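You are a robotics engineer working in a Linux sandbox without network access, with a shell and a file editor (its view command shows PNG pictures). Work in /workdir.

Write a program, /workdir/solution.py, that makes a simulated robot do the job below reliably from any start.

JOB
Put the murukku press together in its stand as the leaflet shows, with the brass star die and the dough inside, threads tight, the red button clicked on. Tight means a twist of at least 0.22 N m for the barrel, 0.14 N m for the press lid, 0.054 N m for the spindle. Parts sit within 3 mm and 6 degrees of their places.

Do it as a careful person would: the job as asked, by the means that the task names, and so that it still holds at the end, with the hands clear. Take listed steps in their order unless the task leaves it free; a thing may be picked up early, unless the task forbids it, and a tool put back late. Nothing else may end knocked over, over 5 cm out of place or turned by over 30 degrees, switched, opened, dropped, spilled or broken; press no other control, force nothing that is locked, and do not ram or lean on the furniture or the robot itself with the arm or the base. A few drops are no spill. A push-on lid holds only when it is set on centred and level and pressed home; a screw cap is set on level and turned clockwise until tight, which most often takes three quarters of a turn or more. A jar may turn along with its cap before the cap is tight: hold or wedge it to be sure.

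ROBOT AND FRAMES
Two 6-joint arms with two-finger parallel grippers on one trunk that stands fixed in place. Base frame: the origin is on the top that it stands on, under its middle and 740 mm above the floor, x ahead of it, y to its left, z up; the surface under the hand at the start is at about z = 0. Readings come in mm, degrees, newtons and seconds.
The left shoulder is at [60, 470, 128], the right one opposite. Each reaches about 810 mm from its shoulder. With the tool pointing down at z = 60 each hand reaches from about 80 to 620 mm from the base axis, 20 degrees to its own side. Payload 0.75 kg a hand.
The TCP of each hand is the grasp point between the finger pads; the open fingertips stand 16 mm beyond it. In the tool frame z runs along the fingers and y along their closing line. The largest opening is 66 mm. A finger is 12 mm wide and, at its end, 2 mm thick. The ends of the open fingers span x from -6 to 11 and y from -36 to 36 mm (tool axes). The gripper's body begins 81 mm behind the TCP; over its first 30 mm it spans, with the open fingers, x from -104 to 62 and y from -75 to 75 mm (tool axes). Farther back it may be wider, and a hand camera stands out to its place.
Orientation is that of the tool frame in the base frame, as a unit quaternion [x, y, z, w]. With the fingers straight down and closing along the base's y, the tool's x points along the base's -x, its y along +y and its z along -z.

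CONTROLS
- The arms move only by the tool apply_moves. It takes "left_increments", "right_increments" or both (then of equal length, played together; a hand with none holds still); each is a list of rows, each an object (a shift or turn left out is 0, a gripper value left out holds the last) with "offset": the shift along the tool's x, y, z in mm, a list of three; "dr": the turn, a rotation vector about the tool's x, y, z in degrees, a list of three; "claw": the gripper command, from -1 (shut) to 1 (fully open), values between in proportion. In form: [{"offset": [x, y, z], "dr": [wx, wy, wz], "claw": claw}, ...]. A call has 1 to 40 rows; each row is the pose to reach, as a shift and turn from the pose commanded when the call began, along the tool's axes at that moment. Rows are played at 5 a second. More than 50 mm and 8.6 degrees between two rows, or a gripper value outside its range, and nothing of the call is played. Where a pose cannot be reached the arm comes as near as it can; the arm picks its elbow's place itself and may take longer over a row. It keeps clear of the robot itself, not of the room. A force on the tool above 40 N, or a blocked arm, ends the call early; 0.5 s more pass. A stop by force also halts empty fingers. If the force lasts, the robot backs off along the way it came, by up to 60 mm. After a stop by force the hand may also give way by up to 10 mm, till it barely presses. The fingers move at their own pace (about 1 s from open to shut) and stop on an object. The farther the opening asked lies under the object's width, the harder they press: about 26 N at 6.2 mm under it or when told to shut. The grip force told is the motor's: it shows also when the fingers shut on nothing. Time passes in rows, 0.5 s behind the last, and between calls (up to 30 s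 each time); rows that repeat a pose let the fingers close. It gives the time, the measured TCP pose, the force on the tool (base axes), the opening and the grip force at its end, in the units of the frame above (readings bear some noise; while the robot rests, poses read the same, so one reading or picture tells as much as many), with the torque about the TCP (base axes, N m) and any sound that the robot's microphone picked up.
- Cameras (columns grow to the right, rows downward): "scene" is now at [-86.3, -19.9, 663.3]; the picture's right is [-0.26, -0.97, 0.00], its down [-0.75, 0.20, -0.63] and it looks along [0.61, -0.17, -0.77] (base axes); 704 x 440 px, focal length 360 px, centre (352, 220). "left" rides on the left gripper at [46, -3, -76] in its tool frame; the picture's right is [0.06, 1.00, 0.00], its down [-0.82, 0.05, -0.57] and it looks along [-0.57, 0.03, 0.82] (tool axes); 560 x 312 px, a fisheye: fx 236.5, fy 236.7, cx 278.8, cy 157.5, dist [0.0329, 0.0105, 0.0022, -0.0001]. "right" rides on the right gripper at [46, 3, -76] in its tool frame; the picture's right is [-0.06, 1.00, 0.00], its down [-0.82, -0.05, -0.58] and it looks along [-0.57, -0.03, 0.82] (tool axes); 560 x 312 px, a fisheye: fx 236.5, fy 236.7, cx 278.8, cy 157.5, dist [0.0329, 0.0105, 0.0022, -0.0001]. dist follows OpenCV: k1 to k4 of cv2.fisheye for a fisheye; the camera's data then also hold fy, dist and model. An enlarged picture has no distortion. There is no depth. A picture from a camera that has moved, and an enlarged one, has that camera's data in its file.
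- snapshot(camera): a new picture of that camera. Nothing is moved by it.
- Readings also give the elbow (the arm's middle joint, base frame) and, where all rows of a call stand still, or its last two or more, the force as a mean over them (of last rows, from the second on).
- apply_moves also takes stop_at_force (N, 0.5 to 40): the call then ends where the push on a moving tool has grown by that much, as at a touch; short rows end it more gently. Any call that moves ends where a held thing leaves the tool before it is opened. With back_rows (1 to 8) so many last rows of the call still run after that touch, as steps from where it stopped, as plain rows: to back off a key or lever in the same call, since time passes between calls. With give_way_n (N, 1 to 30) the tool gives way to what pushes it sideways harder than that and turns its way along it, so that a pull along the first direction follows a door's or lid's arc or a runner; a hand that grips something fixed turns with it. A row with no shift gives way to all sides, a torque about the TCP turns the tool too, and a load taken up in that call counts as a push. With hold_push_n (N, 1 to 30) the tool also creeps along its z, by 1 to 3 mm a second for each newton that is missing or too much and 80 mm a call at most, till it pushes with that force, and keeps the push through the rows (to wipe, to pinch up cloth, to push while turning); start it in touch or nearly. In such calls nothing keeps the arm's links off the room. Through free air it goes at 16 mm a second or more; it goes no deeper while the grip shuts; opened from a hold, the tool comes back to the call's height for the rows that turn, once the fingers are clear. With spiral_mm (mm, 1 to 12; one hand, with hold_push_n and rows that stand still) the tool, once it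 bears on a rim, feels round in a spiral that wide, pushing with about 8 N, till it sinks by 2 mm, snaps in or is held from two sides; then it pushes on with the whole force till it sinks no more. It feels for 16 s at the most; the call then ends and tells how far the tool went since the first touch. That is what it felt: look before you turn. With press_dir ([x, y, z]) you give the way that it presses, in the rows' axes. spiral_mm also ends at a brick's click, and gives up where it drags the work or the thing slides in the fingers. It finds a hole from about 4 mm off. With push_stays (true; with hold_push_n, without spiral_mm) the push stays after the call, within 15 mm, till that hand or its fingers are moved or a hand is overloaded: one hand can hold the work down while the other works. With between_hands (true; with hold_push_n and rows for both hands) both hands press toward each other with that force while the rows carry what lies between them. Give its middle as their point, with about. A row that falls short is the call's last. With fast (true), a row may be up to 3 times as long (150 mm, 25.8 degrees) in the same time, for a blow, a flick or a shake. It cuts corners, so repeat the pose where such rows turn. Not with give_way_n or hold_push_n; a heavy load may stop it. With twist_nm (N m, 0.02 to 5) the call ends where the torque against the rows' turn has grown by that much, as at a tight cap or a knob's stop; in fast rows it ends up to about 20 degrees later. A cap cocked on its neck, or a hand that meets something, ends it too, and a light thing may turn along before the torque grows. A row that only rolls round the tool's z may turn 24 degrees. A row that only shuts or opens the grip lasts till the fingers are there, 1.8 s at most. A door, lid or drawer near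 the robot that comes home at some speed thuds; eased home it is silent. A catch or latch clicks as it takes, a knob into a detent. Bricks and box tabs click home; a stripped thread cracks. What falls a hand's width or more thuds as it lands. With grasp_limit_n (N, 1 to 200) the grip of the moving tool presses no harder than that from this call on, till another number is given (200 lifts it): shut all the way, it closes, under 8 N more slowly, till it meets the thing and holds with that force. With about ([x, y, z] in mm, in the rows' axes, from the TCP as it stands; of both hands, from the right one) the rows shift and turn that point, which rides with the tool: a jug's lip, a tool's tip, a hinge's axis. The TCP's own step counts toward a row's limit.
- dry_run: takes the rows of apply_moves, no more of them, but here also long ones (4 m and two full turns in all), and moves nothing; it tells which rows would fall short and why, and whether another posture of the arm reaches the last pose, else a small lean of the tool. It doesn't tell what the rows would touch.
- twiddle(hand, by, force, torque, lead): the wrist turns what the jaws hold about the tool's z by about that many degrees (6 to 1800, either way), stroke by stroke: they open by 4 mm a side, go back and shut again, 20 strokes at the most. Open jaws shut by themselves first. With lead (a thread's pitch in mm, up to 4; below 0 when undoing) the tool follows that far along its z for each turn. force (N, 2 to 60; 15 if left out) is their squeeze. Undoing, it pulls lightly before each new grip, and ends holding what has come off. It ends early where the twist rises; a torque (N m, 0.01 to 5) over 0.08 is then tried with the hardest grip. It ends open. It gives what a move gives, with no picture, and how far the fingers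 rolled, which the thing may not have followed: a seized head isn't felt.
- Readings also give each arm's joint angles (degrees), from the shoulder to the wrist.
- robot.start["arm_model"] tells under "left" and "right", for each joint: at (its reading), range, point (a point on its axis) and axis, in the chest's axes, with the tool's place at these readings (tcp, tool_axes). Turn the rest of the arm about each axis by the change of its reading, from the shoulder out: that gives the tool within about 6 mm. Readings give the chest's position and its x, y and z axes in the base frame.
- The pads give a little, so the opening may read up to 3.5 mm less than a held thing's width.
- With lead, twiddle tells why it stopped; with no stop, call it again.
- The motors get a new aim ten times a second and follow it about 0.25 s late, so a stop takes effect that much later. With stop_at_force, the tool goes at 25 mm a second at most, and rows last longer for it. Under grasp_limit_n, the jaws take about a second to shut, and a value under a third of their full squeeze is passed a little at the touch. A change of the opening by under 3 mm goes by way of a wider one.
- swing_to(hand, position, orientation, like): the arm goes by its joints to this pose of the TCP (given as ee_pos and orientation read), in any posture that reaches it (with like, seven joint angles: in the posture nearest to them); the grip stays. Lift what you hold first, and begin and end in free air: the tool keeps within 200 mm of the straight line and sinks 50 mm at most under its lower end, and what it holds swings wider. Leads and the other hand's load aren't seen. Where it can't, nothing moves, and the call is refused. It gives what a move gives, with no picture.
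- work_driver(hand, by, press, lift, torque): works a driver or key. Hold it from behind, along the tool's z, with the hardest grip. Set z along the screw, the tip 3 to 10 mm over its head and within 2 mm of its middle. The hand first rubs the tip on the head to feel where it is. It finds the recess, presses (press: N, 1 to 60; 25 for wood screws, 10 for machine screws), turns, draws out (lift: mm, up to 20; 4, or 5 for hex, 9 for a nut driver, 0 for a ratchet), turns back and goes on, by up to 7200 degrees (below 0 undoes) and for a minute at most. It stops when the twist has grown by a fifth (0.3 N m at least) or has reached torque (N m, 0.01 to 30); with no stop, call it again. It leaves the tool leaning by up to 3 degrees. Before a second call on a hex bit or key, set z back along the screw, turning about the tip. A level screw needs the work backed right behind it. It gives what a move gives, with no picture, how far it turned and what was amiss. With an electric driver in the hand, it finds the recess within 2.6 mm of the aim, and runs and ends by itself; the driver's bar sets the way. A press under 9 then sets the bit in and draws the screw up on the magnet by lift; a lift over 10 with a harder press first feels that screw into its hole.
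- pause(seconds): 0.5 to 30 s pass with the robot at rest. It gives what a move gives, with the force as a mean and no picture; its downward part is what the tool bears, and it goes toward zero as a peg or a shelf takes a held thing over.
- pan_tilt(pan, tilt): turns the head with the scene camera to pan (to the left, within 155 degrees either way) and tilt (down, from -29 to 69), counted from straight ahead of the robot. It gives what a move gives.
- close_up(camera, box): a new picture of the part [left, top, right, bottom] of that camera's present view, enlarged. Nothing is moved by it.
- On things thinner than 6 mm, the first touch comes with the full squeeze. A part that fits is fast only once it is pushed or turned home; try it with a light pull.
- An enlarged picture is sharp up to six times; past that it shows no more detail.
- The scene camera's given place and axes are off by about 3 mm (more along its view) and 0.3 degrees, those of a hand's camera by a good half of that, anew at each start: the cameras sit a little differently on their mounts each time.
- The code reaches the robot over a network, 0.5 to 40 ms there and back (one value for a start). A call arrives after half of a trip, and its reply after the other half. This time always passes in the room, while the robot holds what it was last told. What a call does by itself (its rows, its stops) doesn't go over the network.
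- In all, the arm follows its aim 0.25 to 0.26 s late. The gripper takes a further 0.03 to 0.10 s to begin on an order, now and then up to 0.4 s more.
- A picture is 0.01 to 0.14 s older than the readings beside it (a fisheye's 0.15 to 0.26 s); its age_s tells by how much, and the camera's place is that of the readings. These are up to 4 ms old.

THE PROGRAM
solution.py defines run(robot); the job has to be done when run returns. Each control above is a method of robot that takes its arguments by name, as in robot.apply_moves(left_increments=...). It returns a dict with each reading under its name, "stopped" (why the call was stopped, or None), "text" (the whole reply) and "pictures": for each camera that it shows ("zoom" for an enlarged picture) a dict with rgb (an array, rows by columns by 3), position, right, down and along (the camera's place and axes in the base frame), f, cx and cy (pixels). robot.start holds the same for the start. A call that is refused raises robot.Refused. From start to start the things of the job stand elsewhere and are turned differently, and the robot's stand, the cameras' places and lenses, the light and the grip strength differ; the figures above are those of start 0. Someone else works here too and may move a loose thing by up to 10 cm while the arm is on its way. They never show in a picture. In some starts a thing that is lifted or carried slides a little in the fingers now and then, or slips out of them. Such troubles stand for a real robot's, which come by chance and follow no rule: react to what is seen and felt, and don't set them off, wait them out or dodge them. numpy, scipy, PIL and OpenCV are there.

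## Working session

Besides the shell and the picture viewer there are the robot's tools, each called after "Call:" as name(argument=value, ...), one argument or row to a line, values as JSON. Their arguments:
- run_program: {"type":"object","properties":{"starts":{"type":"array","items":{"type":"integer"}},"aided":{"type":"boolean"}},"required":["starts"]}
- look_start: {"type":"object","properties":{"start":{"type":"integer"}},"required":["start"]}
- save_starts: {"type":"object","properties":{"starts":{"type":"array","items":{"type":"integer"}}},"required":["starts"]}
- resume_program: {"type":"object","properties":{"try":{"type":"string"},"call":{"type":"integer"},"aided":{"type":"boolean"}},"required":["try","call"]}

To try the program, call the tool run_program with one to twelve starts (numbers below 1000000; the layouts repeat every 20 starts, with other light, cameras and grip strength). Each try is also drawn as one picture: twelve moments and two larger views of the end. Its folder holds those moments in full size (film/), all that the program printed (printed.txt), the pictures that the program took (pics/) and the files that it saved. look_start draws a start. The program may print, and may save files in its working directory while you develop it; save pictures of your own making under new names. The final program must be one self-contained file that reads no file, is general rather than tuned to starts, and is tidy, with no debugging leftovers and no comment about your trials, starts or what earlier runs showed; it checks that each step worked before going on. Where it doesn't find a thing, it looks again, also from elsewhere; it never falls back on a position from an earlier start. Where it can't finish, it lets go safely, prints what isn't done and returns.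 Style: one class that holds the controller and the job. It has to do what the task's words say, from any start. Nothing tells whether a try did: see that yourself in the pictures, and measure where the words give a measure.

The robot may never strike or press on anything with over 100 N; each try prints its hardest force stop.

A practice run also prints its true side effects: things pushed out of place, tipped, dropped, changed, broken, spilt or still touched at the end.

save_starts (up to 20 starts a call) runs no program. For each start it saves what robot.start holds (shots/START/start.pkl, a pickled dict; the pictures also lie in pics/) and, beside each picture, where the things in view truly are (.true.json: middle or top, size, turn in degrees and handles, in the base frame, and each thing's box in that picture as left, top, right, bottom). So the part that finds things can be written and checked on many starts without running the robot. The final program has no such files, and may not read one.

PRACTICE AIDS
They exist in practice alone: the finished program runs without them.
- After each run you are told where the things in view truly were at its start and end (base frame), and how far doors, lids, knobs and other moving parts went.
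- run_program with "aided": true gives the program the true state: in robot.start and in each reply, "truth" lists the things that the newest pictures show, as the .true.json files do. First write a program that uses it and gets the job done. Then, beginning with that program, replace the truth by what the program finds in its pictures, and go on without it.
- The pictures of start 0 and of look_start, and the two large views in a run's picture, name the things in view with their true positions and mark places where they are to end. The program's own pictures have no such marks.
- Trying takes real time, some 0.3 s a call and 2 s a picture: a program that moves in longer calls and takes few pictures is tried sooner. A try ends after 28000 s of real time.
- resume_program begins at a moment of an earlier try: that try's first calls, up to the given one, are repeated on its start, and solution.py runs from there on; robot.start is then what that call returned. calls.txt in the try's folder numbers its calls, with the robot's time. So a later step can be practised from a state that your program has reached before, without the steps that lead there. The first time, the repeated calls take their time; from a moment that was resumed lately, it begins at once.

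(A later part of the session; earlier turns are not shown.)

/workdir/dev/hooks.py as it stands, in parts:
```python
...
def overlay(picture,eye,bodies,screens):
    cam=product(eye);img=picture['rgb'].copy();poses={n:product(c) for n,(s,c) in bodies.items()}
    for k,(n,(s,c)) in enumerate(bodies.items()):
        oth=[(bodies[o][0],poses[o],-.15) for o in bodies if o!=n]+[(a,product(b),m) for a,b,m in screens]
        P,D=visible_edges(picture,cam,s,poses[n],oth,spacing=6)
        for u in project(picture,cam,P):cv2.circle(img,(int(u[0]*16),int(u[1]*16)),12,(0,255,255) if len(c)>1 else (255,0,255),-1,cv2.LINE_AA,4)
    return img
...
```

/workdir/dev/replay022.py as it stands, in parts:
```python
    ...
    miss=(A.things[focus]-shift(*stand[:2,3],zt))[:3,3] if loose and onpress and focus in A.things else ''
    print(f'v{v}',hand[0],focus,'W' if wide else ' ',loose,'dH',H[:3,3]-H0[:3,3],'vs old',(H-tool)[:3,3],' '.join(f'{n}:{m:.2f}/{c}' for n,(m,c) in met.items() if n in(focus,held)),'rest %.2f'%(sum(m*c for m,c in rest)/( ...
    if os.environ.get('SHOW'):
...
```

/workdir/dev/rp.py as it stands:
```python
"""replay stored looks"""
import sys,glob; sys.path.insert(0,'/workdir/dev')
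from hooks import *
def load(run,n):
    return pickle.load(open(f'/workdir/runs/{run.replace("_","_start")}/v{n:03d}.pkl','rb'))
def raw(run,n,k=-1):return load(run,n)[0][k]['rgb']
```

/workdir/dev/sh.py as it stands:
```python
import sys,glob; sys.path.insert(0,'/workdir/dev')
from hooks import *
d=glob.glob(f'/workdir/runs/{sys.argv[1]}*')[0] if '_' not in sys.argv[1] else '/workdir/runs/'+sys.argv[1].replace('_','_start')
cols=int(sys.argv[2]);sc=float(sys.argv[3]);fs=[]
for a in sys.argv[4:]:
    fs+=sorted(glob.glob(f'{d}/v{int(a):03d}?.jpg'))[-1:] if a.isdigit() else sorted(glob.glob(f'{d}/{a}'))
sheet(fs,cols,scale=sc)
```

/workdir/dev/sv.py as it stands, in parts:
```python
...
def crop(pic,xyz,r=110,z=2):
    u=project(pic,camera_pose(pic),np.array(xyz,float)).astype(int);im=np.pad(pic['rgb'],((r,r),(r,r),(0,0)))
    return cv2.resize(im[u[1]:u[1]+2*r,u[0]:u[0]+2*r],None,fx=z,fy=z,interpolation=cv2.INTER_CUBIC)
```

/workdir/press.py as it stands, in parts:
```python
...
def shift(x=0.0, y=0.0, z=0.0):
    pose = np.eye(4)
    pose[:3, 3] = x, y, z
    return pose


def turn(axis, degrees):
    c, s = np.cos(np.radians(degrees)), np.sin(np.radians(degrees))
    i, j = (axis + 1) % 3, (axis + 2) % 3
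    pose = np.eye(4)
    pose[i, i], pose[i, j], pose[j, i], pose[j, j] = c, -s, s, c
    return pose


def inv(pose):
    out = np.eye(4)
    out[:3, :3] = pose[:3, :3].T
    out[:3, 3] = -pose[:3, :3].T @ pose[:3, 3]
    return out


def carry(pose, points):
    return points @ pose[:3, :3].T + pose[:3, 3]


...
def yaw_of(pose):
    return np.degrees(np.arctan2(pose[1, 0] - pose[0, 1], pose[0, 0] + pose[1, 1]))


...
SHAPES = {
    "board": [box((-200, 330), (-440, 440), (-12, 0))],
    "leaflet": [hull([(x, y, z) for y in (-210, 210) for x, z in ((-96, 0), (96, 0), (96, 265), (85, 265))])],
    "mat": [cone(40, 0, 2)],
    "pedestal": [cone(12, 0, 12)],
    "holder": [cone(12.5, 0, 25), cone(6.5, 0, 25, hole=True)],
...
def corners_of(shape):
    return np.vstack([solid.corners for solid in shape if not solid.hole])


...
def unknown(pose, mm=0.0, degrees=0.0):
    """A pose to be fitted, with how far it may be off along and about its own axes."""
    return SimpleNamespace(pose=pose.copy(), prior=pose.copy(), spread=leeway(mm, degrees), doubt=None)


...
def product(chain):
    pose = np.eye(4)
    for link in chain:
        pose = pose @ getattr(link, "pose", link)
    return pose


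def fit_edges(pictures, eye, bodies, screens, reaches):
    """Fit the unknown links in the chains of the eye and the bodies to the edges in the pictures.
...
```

```bash
cd /workdir && python3 dev/sh.py 022_18 4 0.8 121 140 152 166 190 246 258 261; grep -n "^v1[2-5]\|^    miss" runs/022_start18/looks.txt | sed -n '/v120/,/v154/p' | cut -c1-200
```

```text
141:v120 c452 l spindle dH [0.4 1.7 0.6] 0.6d spindle:0.94/468 crank:0.77/574 rest 0.88 held [397.2 81.1 261.0] tilt 1.6,0.3 yaw -29 T[426.0, 65.0] z[257.0, 306.0] y-29 t2
142:v121 c458 l spindle dH [ 0.2  0.3 -0.1] 0.2d spindle:0.97/355 crank:0.93/294 rest 0.87 held [396.0 80.5 239.9] tilt 1.0,-0.8 yaw -30 T[424.0, 64.0] z[236.0, 287.0] y-30 t3
143:    miss 1.1 -1.0
144:v122 c460 l spindle dH [-0.2  0.3  0.1] 0.1d spindle:0.98/355 crank:0.93/294 rest 0.99 held [395.7 79.6 239.9] tilt -0.1,0.7 yaw -30 T[423.0, 63.0] z[236.0, 289.0] y-31 t5
145:    miss 0.7 24.9
146:v123 c462 l spindle dH [-0.4  0.3  0.1] 0.1d spindle:0.98/361 crank:0.94/291 rest 0.98 held [395.8 79.6 240.4] tilt 0.3,0.3 yaw -30 T[424.0, 63.0] z[236.0, 289.0] y-31 t4
147:    miss 0.6 -0.5
148:v124 c464 l spindle dH [ 0.3 -0.1  0.1] 0.1d spindle:0.97/357 crank:0.93/289 rest 0.93 held [396.5 78.8 241.0] tilt -0.8,0.9 yaw -30 T[424.0, 62.0] z[236.0, 291.0] y-31 t5
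149:    miss 0.6 26.1
150:v125 c466 l spindle dH [-0.2  0.1 -0.2] 0.1d spindle:0.99/359 crank:0.94/292 rest 0.99 held [395.6 79.1 240.7] tilt 0.3,0.1 yaw -31 T[424.0, 62.0] z[236.0, 289.0] y-31 t4
151:    miss 0.9 -0.2
152:v126 c468 l spindle dH [ 0.  -0.   0.2] 0.2d spindle:0.96/356 crank:0.94/290 rest 0.93 held [396.7 78.7 241.0] tilt -0.6,0.9 yaw -30 T[424.0, 63.0] z[236.0, 291.0] y-31 t5
153:    miss 0.8 26.1
154:v127 c470 l spindle dH [0.2 0.4 0.2] 0.3d spindle:0.96/361 crank:0.94/292 rest 0.98 held [396.6 80.1 241.1] tilt 0.2,-0.1 yaw -30 T[424.0, 64.0] z[237.0, 290.0] y-31 t4
155:    miss 0.8 0.2
156:v128 c472 l spindle dH [-0.   0.2  0.1] 0.1d spindle:0.96/358 crank:0.94/291 rest 0.96 held [397.1 79.6 241.1] tilt -0.9,0.5 yaw -31 T[424.0, 63.0] z[236.0, 291.0] y-31 t5
157:    miss 0.7 26.1
158:v129 c474 l spindle dH [0.1 0.2 0.1] 0.1d spindle:0.96/360 crank:0.94/292 rest 0.95 held [396.1 79.9 241.0] tilt 0.2,-0.1 yaw -30 T[424.0, 63.0] z[236.0, 289.0] y-31 t4
159:    miss 0.6 -0.0
160:v130 c476 l spindle dH [-0.4  0.2 -0.1] 0.1d spindle:0.95/362 crank:0.94/289 rest 0.97 held [396.3 79.6 240.9] tilt -0.6,0.7 yaw -31 T[424.0, 63.0] z[236.0, 291.0] y-31 t5
161:    miss 0.2 25.9
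162:v131 c481 l spindle dH [ 0.6 -0.2  0. ] 0.0d spindle:0.96/358 crank:0.94/289 rest 0.94 held [397.1 79.6 241.7] tilt -0.0,0.2 yaw -30 T[425.0, 63.0] z[237.0, 291.0] y-31 t4
163:    miss 0.7 0.7
164:v132 c483 l spindle dH [-0.1  0.2  0.1] 0.0d spindle:0.97/359 crank:0.94/291 rest 0.98 held [397.0 79.9 241.1] tilt -1.0,0.6 yaw -31 T[424.0, 63.0] z[236.0, 291.0] y-31 t5
165:    miss 0.8 26.1
166:v133 c485 l spindle dH [0.1 0.6 0.1] 0.2d spindle:0.97/358 crank:0.94/290 rest 0.97 held [396.0 80.5 240.5] tilt 0.2,-0.1 yaw -31 T[424.0, 63.0] z[236.0, 289.0] y-31 t4
167:    miss 1.2 -0.5
168:v134 c487 l spindle dH [-0.7  0.3  0.1] 0.2d spindle:0.97/360 crank:0.94/288 rest 0.99 held [396.1 79.7 240.8] tilt 0.4,-0.0 yaw -30 T[425.0, 63.0] z[236.0, 289.0] y-31 t4
169:    miss 0.4 -0.2
170:v135 c489 l spindle dH [ 0.2 -0.2  0.2] 0.2d spindle:0.96/356 crank:0.94/290 rest 0.95 held [396.9 78.4 241.3] tilt -0.8,0.8 yaw -31 T[425.0, 62.0] z[237.0, 291.0] y-31 t5
171:    miss 1.1 26.3
172:v136 c491 l spindle dH [ 0.3 -0.1 -0. ] 0.1d spindle:0.98/357 crank:0.94/289 rest 0.92 held [396.5 79.0 241.3] tilt -0.2,0.3 yaw -30 T[424.0, 62.0] z[237.0, 290.0] y-31 t4
173:    miss 0.5 0.3
174:v137 c493 l spindle dH [-0.1  0.1  0. ] 0.1d spindle:0.97/358 crank:0.94/289 rest 0.98 held [396.6 78.8 241.2] tilt -0.9,1.3 yaw -31 T[424.0, 63.0] z[236.0, 292.0] y-31 t6
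175:    miss 0.6 26.2
176:v138 c495 l spindle dH [-0.4  0.5  0. ] 0.3d spindle:0.98/358 crank:0.95/291 rest 0.95 held [396.1 80.0 240.7] tilt 0.4,0.2 yaw -30 T[424.0, 63.0] z[236.0, 289.0] y-31 t4
177:    miss 0.7 -0.3
178:v139 c497 l spindle dH [-0.2  0.5  0.4] 0.1d spindle:0.98/357 crank:0.93/289 rest 0.89 held [395.4 79.7 237.8] tilt -0.6,0.3 yaw -31 T[424.0, 62.0] z[233.0, 287.0] y-31 t5
179:    miss 1.1 22.9
180:v140 c502 l spindle dH [0.2 0.4 0.7] 0.2d spindle:0.99/358 crank:0.94/288 rest 0.95 held [396.2 79.8 242.1] tilt 0.2,-0.1 yaw -30 T[424.0, 62.0] z[237.0, 289.0] y-31 t4
181:    miss 0.5 1.1
182:v141 c504 l spindle dH [-0.1 -0.2 -0.6] 0.1d spindle:0.97/358 crank:0.94/288 rest 0.99 held [396.6 78.5 241.3] tilt -0.7,0.7 yaw -30 T[424.0, 62.0] z[237.0, 291.0] y-31 t5
183:    miss 0.9 26.4
184:v142 c506 l spindle dH [ 0.1 -0.3 -0.1] 0.2d spindle:0.99/358 crank:0.93/289 rest 0.94 held [396.6 79.3 241.3] tilt 0.1,0.0 yaw -31 T[425.0, 63.0] z[237.0, 290.0] y-31 t4
185:    miss 0.2 0.3
186:v143 c508 l spindle dH [-0.   0.4  0.1] 0.1d spindle:0.95/353 crank:0.94/288 rest 0.98 held [397.5 78.4 241.2] tilt -1.0,0.9 yaw -30 T[425.0, 62.0] z[237.0, 291.0] y-31 t5
187:    miss 1.5 26.2
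188:v144 c510 l spindle dH [ 0.3 -0.   0.2] 0.3d spindle:0.96/356 crank:0.94/286 rest 0.96 held [396.5 78.9 241.4] tilt 0.1,0.3 yaw -31 T[424.0, 62.0] z[237.0, 290.0] y-31 t4
189:    miss 0.6 0.4
190:v145 c512 l spindle dH [-0.2  0.3  0.1] 0.1d spindle:0.97/359 crank:0.94/288 rest 0.98 held [397.0 78.9 241.2] tilt -0.7,1.0 yaw -31 T[425.0, 62.0] z[236.0, 291.0] y-31 t5
191:    miss 0.8 26.3
192:v146 c514 l spindle dH [ 0.1  0.1 -0.1] 0.2d spindle:0.96/359 crank:0.94/287 rest 0.96 held [397.2 79.1 241.3] tilt -0.2,0.2 yaw -30 T[425.0, 62.0] z[237.0, 290.0] y-31 t4
193:    miss 0.8 0.3
194:v147 c516 l spindle dH [ 0.1 -0.   0.1] 0.1d spindle:0.98/350 crank:0.94/286 rest 0.96 held [397.5 78.5 241.3] tilt -1.2,1.1 yaw -31 T[425.0, 62.0] z[237.0, 292.0] y-31 t6
195:    miss 1.4 26.3
196:v148 c518 l spindle dH [-0.2  0.2  0.2] 0.2d spindle:0.98/358 crank:0.94/288 rest 0.93 held [396.1 80.1 241.0] tilt 0.2,-0.1 yaw -31 T[424.0, 63.0] z[236.0, 289.0] y-31 t4
197:    miss 0.7 -0.0
198:v149 c520 l spindle dH [-0.8  0.7 -0.1] 0.1d spindle:0.96/360 crank:0.94/283 rest 0.99 held [396.5 80.2 240.7] tilt -0.9,0.8 yaw -30 T[425.0, 63.0] z[236.0, 291.0] y-31 t5
199:    miss 0.8 25.7
200:v150 c522 l spindle dH [ 0.   0.3 -0.1] 0.2d spindle:0.96/358 crank:0.93/286 rest 0.94 held [396.3 79.5 241.1] tilt 0.1,-0.0 yaw -31 T[425.0, 62.0] z[237.0, 289.0] y-31 t4
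201:    miss 0.1 0.1
202:v151 c524 l spindle dH [ 0.3 -0.3  0.2] 0.1d spindle:0.97/353 crank:0.93/286 rest 0.96 held [398.0 78.4 241.3] tilt -0.9,1.1 yaw -31 T[426.0, 62.0] z[237.0, 291.0] y-31 t5
203:    miss 1.9 26.3
204:v152 c526 l spindle dH [-0.   0.4  0.1] 0.2d spindle:0.98/361 crank:0.94/287 rest 0.96 held [396.4 79.4 241.3] tilt 0.4,0.2 yaw -30 T[425.0, 62.0] z[237.0, 289.0] y-31 t4
205:    miss 0.0 0.3
206:v153 c528 l spindle dH [0.1 0.  0. ] 0.1d spindle:0.96/359 crank:0.94/284 rest 0.97 held [396.8 78.6 241.2] tilt -0.7,1.1 yaw -31 T[425.0, 62.0] z[236.0, 291.0] y-31 t5
207:    miss 0.9 26.3
208:v154 c531 l None dH [-2.6 -2.9  1.4] 0.4d crank:0.77/303 rest 0.83 held [226.3 64.9 35.9] tilt -0.6,2.4 yaw -71 T[237.0, 35.0] z[32.0, 85.0] y-71 t4
```

View /workdir/tmp/a.png

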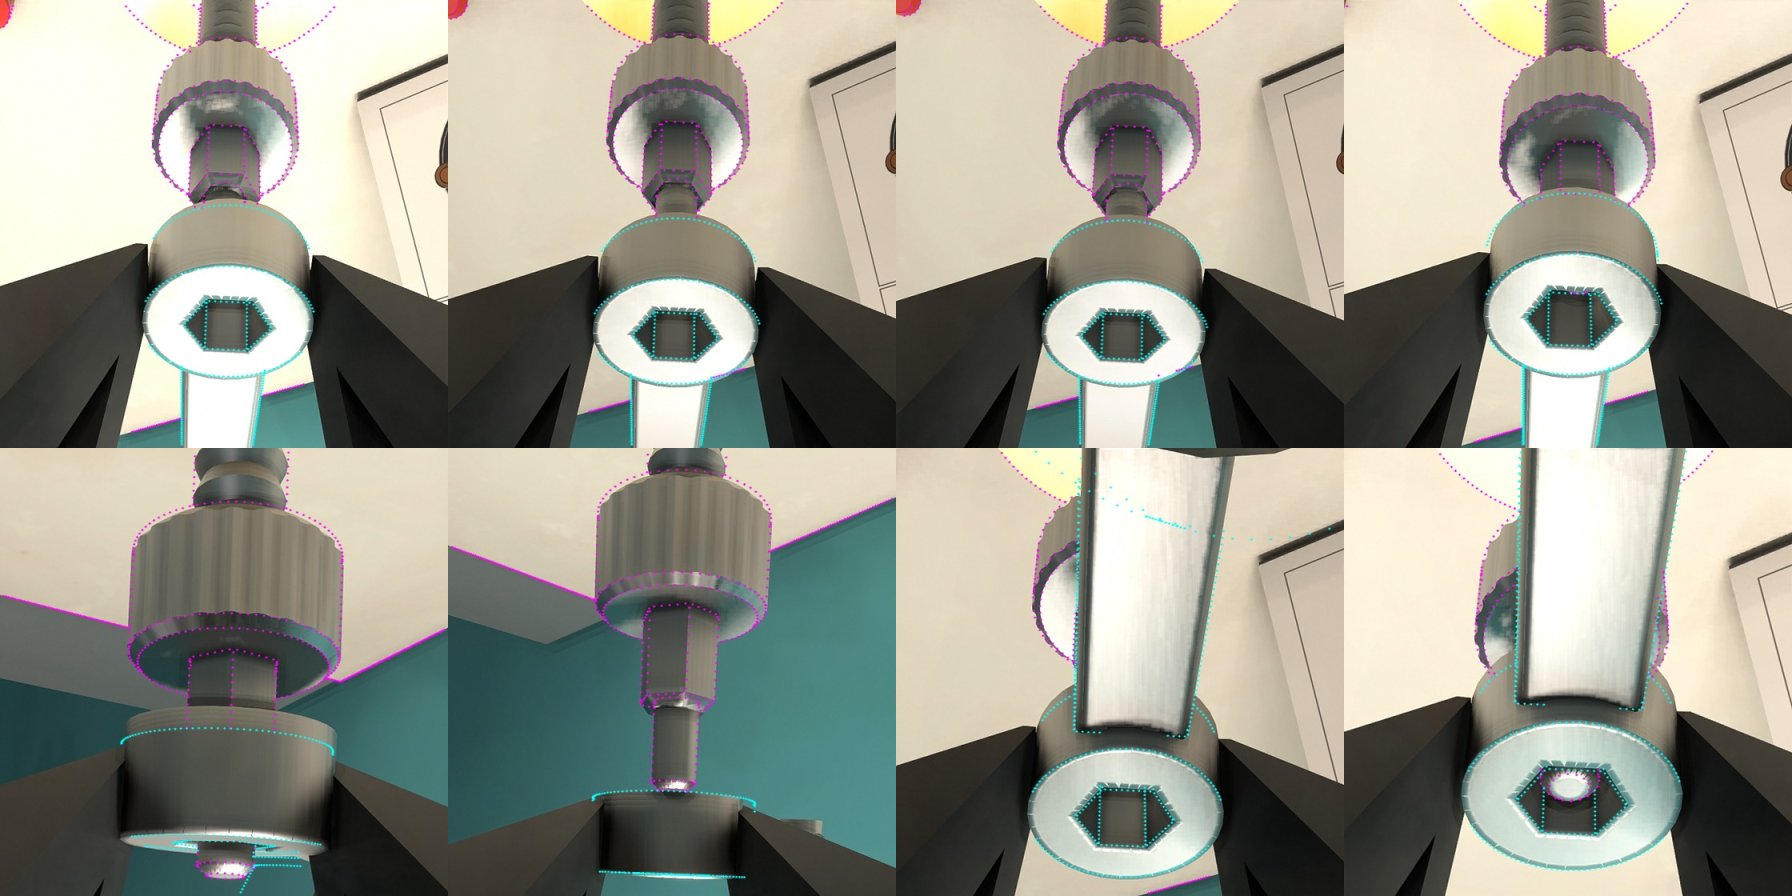

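```bash
cd /workdir && python3 - <<'EOF'
s=open('dev/replay022.py').read()
s=s.replace("""miss,err,'%.1fs'""","""miss,err,('\\n      '+fmt(H@arm.grip)+' mid '+str(carry(H@arm.grip,np.array([31.8,0,23.5])))+' low %.1f high %.1f'%tuple(np.percentile(carry(H@arm.grip,corners_of(SHAPES[held]))[:,2],[0,100]))+' OLD'+l[l.index(' held ')+5:].rstrip() if held else ''),'%.1fs'""")
open('dev/replay022.py','w').write(s)
EOF
SHOW=1 python3 dev/replay022.py 022_18 117 128 | cut -c1-230; grep -n "FLATS\|stand" runs/022_start18/log.txt | cut -c1-200
```

```text
v117 l crank   0 dH [-0.1  0.3  2.2] vs old [0.3 0.5 1.8] crank:1.00/411 rest 0.00 | old crank:0.98/407 rest 0.00 |    1.2s
v118 l crank   0 dH [-0.   0.2  0.2] vs old [0.4 0.8 2.1] crank:1.00/407 rest 0.00 | old crank:0.99/403 rest 0.00 |    1.7s
v119 l crank   0 dH [ 0.4 -0.   0.2] vs old [0.4 0.7 2.2] crank:1.00/410 rest 0.00 | old crank:0.98/405 rest 0.00 |    1.6s
v120 l spindle W 0 dH [0.6 1.5 0.1] vs old [ 0.2 -0.1 -0.4] spindle:0.94/515 crank:0.77/558 rest 0.88 | old spindle:0.94/468 crank:0.77/574 rest 0.88 |   
      [399.5 79.7 256.9] tilt 0.9,1.1 yaw -29 mid [427.8  64.8 280.3] low 256.8 high 303.8 OLD [397.2 81.1 261.0] tilt 1.6,0.3 yaw -29 T[426.0, 65.0] z[257.0, 306.0] y-29 t2 3.9s
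v121 l spindle   0 dH [ 0.3  0.2 -0.2] vs old [ 0.2 -0.1 -0.3] spindle:0.98/385 crank:1.00/301 rest 0.86 | old spindle:0.97/355 crank:0.93/294 rest 0.87 |   
      [396.5 80.2 238.1] tilt 0.1,-0.1 yaw -30 mid [424.   64.1 261.6] low 238.2 high 285.0 OLD [396.0 80.5 239.9] tilt 1.0,-0.8 yaw -30 T[424.0, 64.0] z[236.0, 287.0] y-30 t3 1.3s
v122 l spindle   0 dH [-0.1  0.2  0. ] vs old [ 0.2 -0.1 -0.3] spindle:1.00/389 crank:1.00/288 rest 0.98 | old spindle:0.98/355 crank:0.93/294 rest 0.99 |   
      [396.4 79.3 238.2] tilt -1.6,1.3 yaw -31 mid [423.1  63.6 262.8] low 237.9 high 287.7 OLD [395.7 79.6 239.9] tilt -0.1,0.7 yaw -30 T[423.0, 63.0] z[236.0, 289.0] y-31 t5 2.3s
v123 l spindle   0 dH [-0.3  0.2 -0. ] vs old [ 0.3 -0.2 -0.4] spindle:0.98/395 crank:1.00/285 rest 0.98 | old spindle:0.98/361 crank:0.94/291 rest 0.98 |   
      [396.5 79.3 238.7] tilt -1.1,1.0 yaw -30 mid [423.5  63.6 263. ] low 238.5 high 287.4 OLD [395.8 79.6 240.4] tilt 0.3,0.3 yaw -30 T[424.0, 63.0] z[236.0, 289.0] y-31 t4 1.6s
v124 l spindle   0 dH [ 0.3 -0.1  0.1] vs old [ 0.3 -0.2 -0.4] spindle:0.98/409 crank:1.00/285 rest 0.99 | old spindle:0.97/357 crank:0.93/289 rest 0.93 |   
      [397.2 78.5 239.2] tilt -1.9,1.6 yaw -31 mid [423.7  63.  264.1] low 238.9 high 289.2 OLD [396.5 78.8 241.0] tilt -0.8,0.9 yaw -30 T[424.0, 62.0] z[236.0, 291.0] y-31 t5 3.3s
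v125 l spindle   0 dH [-0.2  0.1 -0.1] vs old [ 0.3 -0.1 -0.3] spindle:0.99/398 crank:1.00/286 rest 0.99 | old spindle:0.99/359 crank:0.94/292 rest 0.99 |   
      [396.2 78.7 238.9] tilt -1.0,0.8 yaw -31 mid [423.2  62.8 263.1] low 238.8 high 287.5 OLD [395.6 79.1 240.7] tilt 0.3,0.1 yaw -31 T[424.0, 62.0] z[236.0, 289.0] y-31 t4 3.3s
v126 l spindle   0 dH [ 0.1 -0.   0.1] vs old [ 0.3 -0.1 -0.3] spindle:0.98/403 crank:1.00/286 rest 0.98 | old spindle:0.96/356 crank:0.94/290 rest 0.93 |   
      [397.3 78.4 239.3] tilt -1.8,1.6 yaw -30 mid [424.   63.  264.1] low 238.9 high 289.2 OLD [396.7 78.7 241.0] tilt -0.6,0.9 yaw -30 T[424.0, 63.0] z[236.0, 291.0] y-31 t5 1.3s
v127 l spindle   0 dH [0.3 0.3 0.1] vs old [ 0.3 -0.2 -0.4] spindle:0.96/401 crank:1.00/285 rest 0.97 | old spindle:0.96/361 crank:0.94/292 rest 0.98 |   
      [397.3 79.8 239.3] tilt -1.2,0.5 yaw -31 mid [424.2  63.9 263.5] low 239.2 high 287.9 OLD [396.6 80.1 241.1] tilt 0.2,-0.1 yaw -30 T[424.0, 64.0] z[237.0, 290.0] y-31 t4 1.8s
v128 l spindle   0 dH [-0.   0.2  0.2] vs old [ 0.2 -0.1 -0.3] spindle:0.96/398 crank:1.00/286 rest 0.96 | old spindle:0.96/358 crank:0.94/291 rest 0.96 |   
      [397.7 79.2 239.4] tilt -2.0,1.3 yaw -31 mid [424.2  63.6 264.2] low 239.0 high 289.3 OLD [397.1 79.6 241.1] tilt -0.9,0.5 yaw -31 T[424.0, 63.0] z[236.0, 291.0] y-31 t5 2.4s
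1:c12 t15 v1 survey cpu 12 stand [396.4 79.4 12.0] tilt -0.0,-0.0 yaw 30 T[395.0, 80.0] z[12.0, 40.0] y-90 t0 | cup [341. 226.  12.] | star die [426. 329.  24.] | barrel [221. 249.  11.] | dough [215.
53:c411 t712 v107 FLATS {'flats': (np.float64(0.9921875), 128)} 29.5 T[395.0, 80.0] z[143.0, 237.0] y-90 t0
```

```bash
cd /workdir && python3 - <<'EOF'
from PIL import Image
import numpy as np
a=Image.open('tmp/r120a.png').resize((1120,624),Image.BICUBIC);b=Image.open('tmp/r120b.png')
W=Image.new('RGB',(1700,624));W.paste(a,(0,0));W.paste(b,(1120,0));W.save('tmp/a.png')
EOF
```

```text
(no output)
```

View /workdir/tmp/a.png

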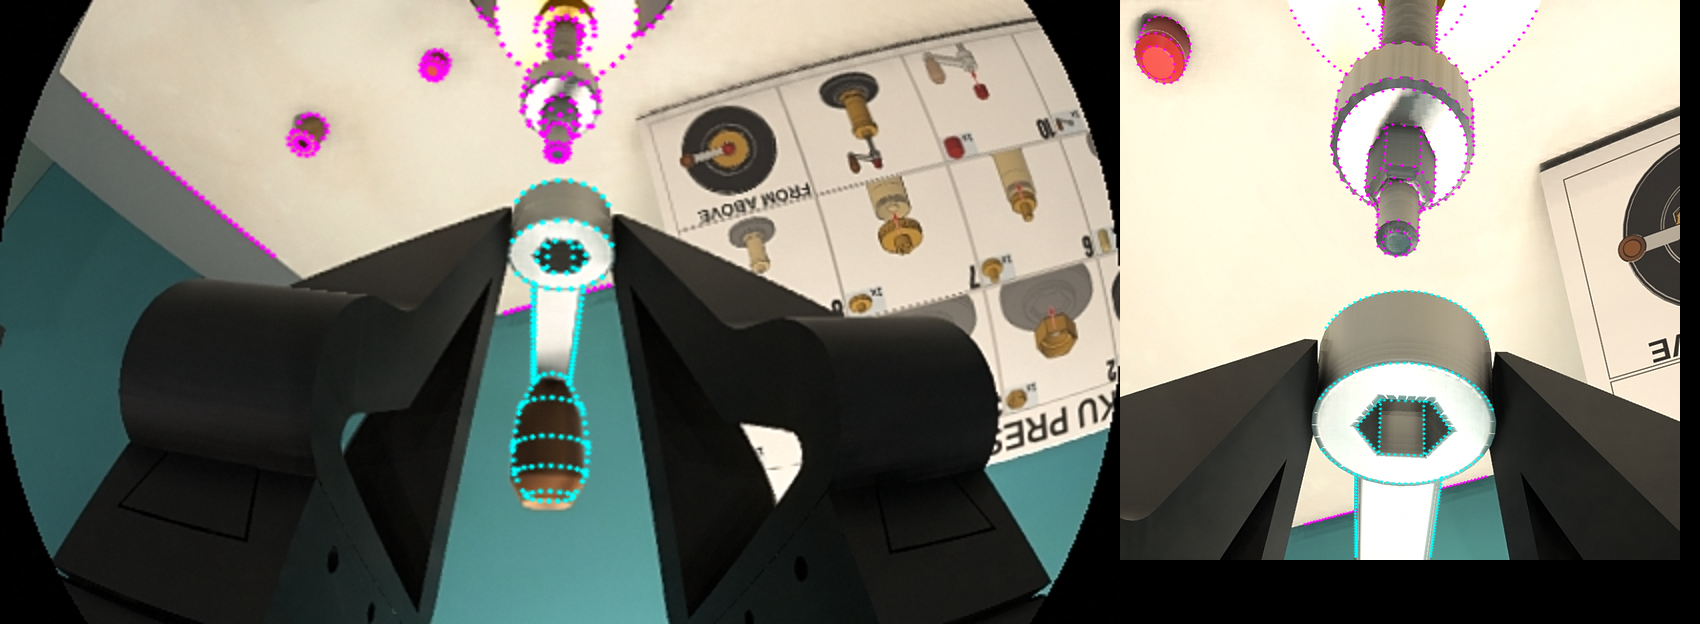

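```bash
cd /workdir && cat > tmp/free.py <<'EOF'
import sys,re; sys.path.insert(0,'/workdir/dev')
from rp import *
run=sys.argv[1]
L={int(l.split()[0][1:]):l for l in open(f'/workdir/runs/{run.replace("_","_start")}/looks.txt') if l[0]=='v'}
for v in map(int,sys.argv[2:]):
    pics,cam,poses,scr=load(run,v);p=pics[-1];tool=scr[1][1]
    S=unknown(poses['spindle']@shift(0,0,75),3,(1,1,3));C=unknown(poses['crank']@shift(0,0,6),3,6)
    bodies={'spindle':(SHAPES['spindle'],[S,shift(0,0,-75)]),'crank':(SHAPES['crank'],[C,shift(0,0,-6)])}
    screens=[(s,[P],m) for s,P,m in scr]
    met=fit_edges([p],[cam],bodies,screens,(1.2,1,1,.8,.6,.6,.5,.5,.4,.4,.4,.4))
    Sp=product(bodies['spindle'][1]);Cp=product(bodies['crank'][1]);top=carry(Sp,np.array([0,0,94.]))
    h=turn(2,yaw_of(Cp))
    print(v,{k:round(a,2) for k,(a,b) in met.items()},'spindle moved',inv(h)[:3,:3]@(top-carry(poses['spindle'],np.array([0,0,94.]))),'crank moved',inv(h)[:3,:3]@(Cp-poses['crank'])[:3,3],'hub-pin',inv(h)[:3,:3]@(Cp[:3,3]-top),'tilt',np.degrees((inv(h)@Cp)[:2,2]),'grip',(inv(tool)@Cp)[:3,3],L[v][L[v].index(' T['):].strip())
    Image.fromarray(overlay(p,[cam],bodies,screens)).save(f'/workdir/tmp/f{v}.png')
EOF
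python3 tmp/free.py 022_18 120 121 122 123 124 126 139 152 166 167 168 169; python3 - <<'EOF'
from PIL import Image
import sys; sys.path.insert(0,'/workdir/dev')
from rp import *
a=Image.open('/workdir/tmp/f124.png').crop((130,0,450,520)).resize((800,1300),Image.BICUBIC);b=Image.fromarray(raw('022_18',124)).crop((130,0,450,520)).resize((800,1300),Image.BICUBIC)
W=Image.new('RGB',(1600,1300));W.paste(a,(0,0));W.paste(b,(800,0));W.save('/workdir/tmp/a.png')
EOF
```

```text
120 {'spindle': np.float64(0.99), 'crank': np.float64(1.0)} spindle moved [-0.5  0.   0.7] crank moved [ 2.  0. -3.] hub-pin [ 2.3  1.9 20.3] tilt [-0.3  1.1] grip [ 4.7 -0.  21.3] T[426.0, 65.0] z[257.0, 306.0] y-29 t2
121 {'spindle': np.float64(0.97), 'crank': np.float64(1.0)} spindle moved [-0.5 -0.   0.4] crank moved [ 2.2  0.1 -2.9] hub-pin [ 1.6  0.9 -0.4] tilt [-1.4 -0.3] grip [ 4.8  0.  21.2] T[424.0, 64.0] z[236.0, 287.0] y-30 t3
122 {'spindle': np.float64(1.0), 'crank': np.float64(1.0)} spindle moved [-0.5 -0.   0.3] crank moved [ 2.3  0.1 -2.8] hub-pin [ 1.9  0.1 -0.3] tilt [-3.4  0.3] grip [ 4.8  0.  21.2] T[423.0, 63.0] z[236.0, 289.0] y-31 t5
123 {'spindle': np.float64(0.99), 'crank': np.float64(0.99)} spindle moved [-0.5 -0.   0.4] crank moved [ 2.4  0.1 -2.9] hub-pin [ 2.1  0.1 -0. ] tilt [-2.9  0.1] grip [ 4.8  0.  21.2] T[424.0, 63.0] z[236.0, 289.0] y-31 t4
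124 {'spindle': np.float64(0.98), 'crank': np.float64(1.0)} spindle moved [-0.6 -0.   0.5] crank moved [ 2.5  0.1 -2.9] hub-pin [ 3.3 -0.3  0.6] tilt [-4.1  0.2] grip [ 4.8  0.  21.2] T[424.0, 62.0] z[236.0, 291.0] y-31 t5
126 {'spindle': np.float64(0.98), 'crank': np.float64(1.0)} spindle moved [-0.5 -0.   0.5] crank moved [ 2.6  0.1 -3. ] hub-pin [ 3.7 -0.4  0.6] tilt [-4.   0.3] grip [ 4.8  0.  21.2] T[424.0, 63.0] z[236.0, 291.0] y-31 t5
139 {'spindle': np.float64(0.98), 'crank': np.float64(1.0)} spindle moved [-0.4 -0.   0.3] crank moved [ 2.7  0.1 -3. ] hub-pin [ 1.6 -0.1 -2.6] tilt [-3.8 -0.2] grip [ 4.9  0.  21.1] T[424.0, 62.0] z[233.0, 287.0] y-31 t5
152 {'spindle': np.float64(0.99), 'crank': np.float64(1.0)} spindle moved [-0.5 -0.   0.5] crank moved [ 2.8  0.1 -3.1] hub-pin [3.  0.1 0.5] tilt [-2.9  0.4] grip [ 4.9  0.  21.2] T[425.0, 62.0] z[237.0, 289.0] y-31 t4
166 {'spindle': np.float64(0.99), 'crank': np.float64(1.0)} spindle moved [-0.5 -0.   0.3] crank moved [ 2.2  0.3 -2.8] hub-pin [ 1.7 -0.7 -6.3] tilt [-3.  -0.3] grip [ 7.7 -0.1 19.4] T[424.0, 61.0] z[230.0, 283.0] y-31 t5
167 {'spindle': np.float64(0.99), 'crank': np.float64(1.0)} spindle moved [-0.7 -0.   0.6] crank moved [ 1.9  0.3 -2.8] hub-pin [  2.   -0.9 -10. ] tilt [-0.6 -0.4] grip [ 8.  -0.1 19.1] T[425.0, 62.0] z[227.0, 274.0] y-30 t1
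168 {'spindle': np.float64(0.99), 'crank': np.float64(0.99)} spindle moved [-0.6  0.   0.4] crank moved [ 1.9  0.3 -2.7] hub-pin [ 1.9 -0.7 -9.9] tilt [-0.6 -1. ] grip [ 8.2 -0.  19.1] T[426.0, 63.0] z[227.0, 277.0] y-30 t2
169 {'spindle': np.float64(0.99), 'crank': np.float64(0.99)} spindle moved [-0.8 -0.   0.5] crank moved [ 1.5  0.2 -2.5] hub-pin [  2.   -0.3 -10.2] tilt [ 1.3 -0.8] grip [ 8.7 -0.  18.5] T[425.0, 62.0] z[225.0, 274.0] y-30 t1
```

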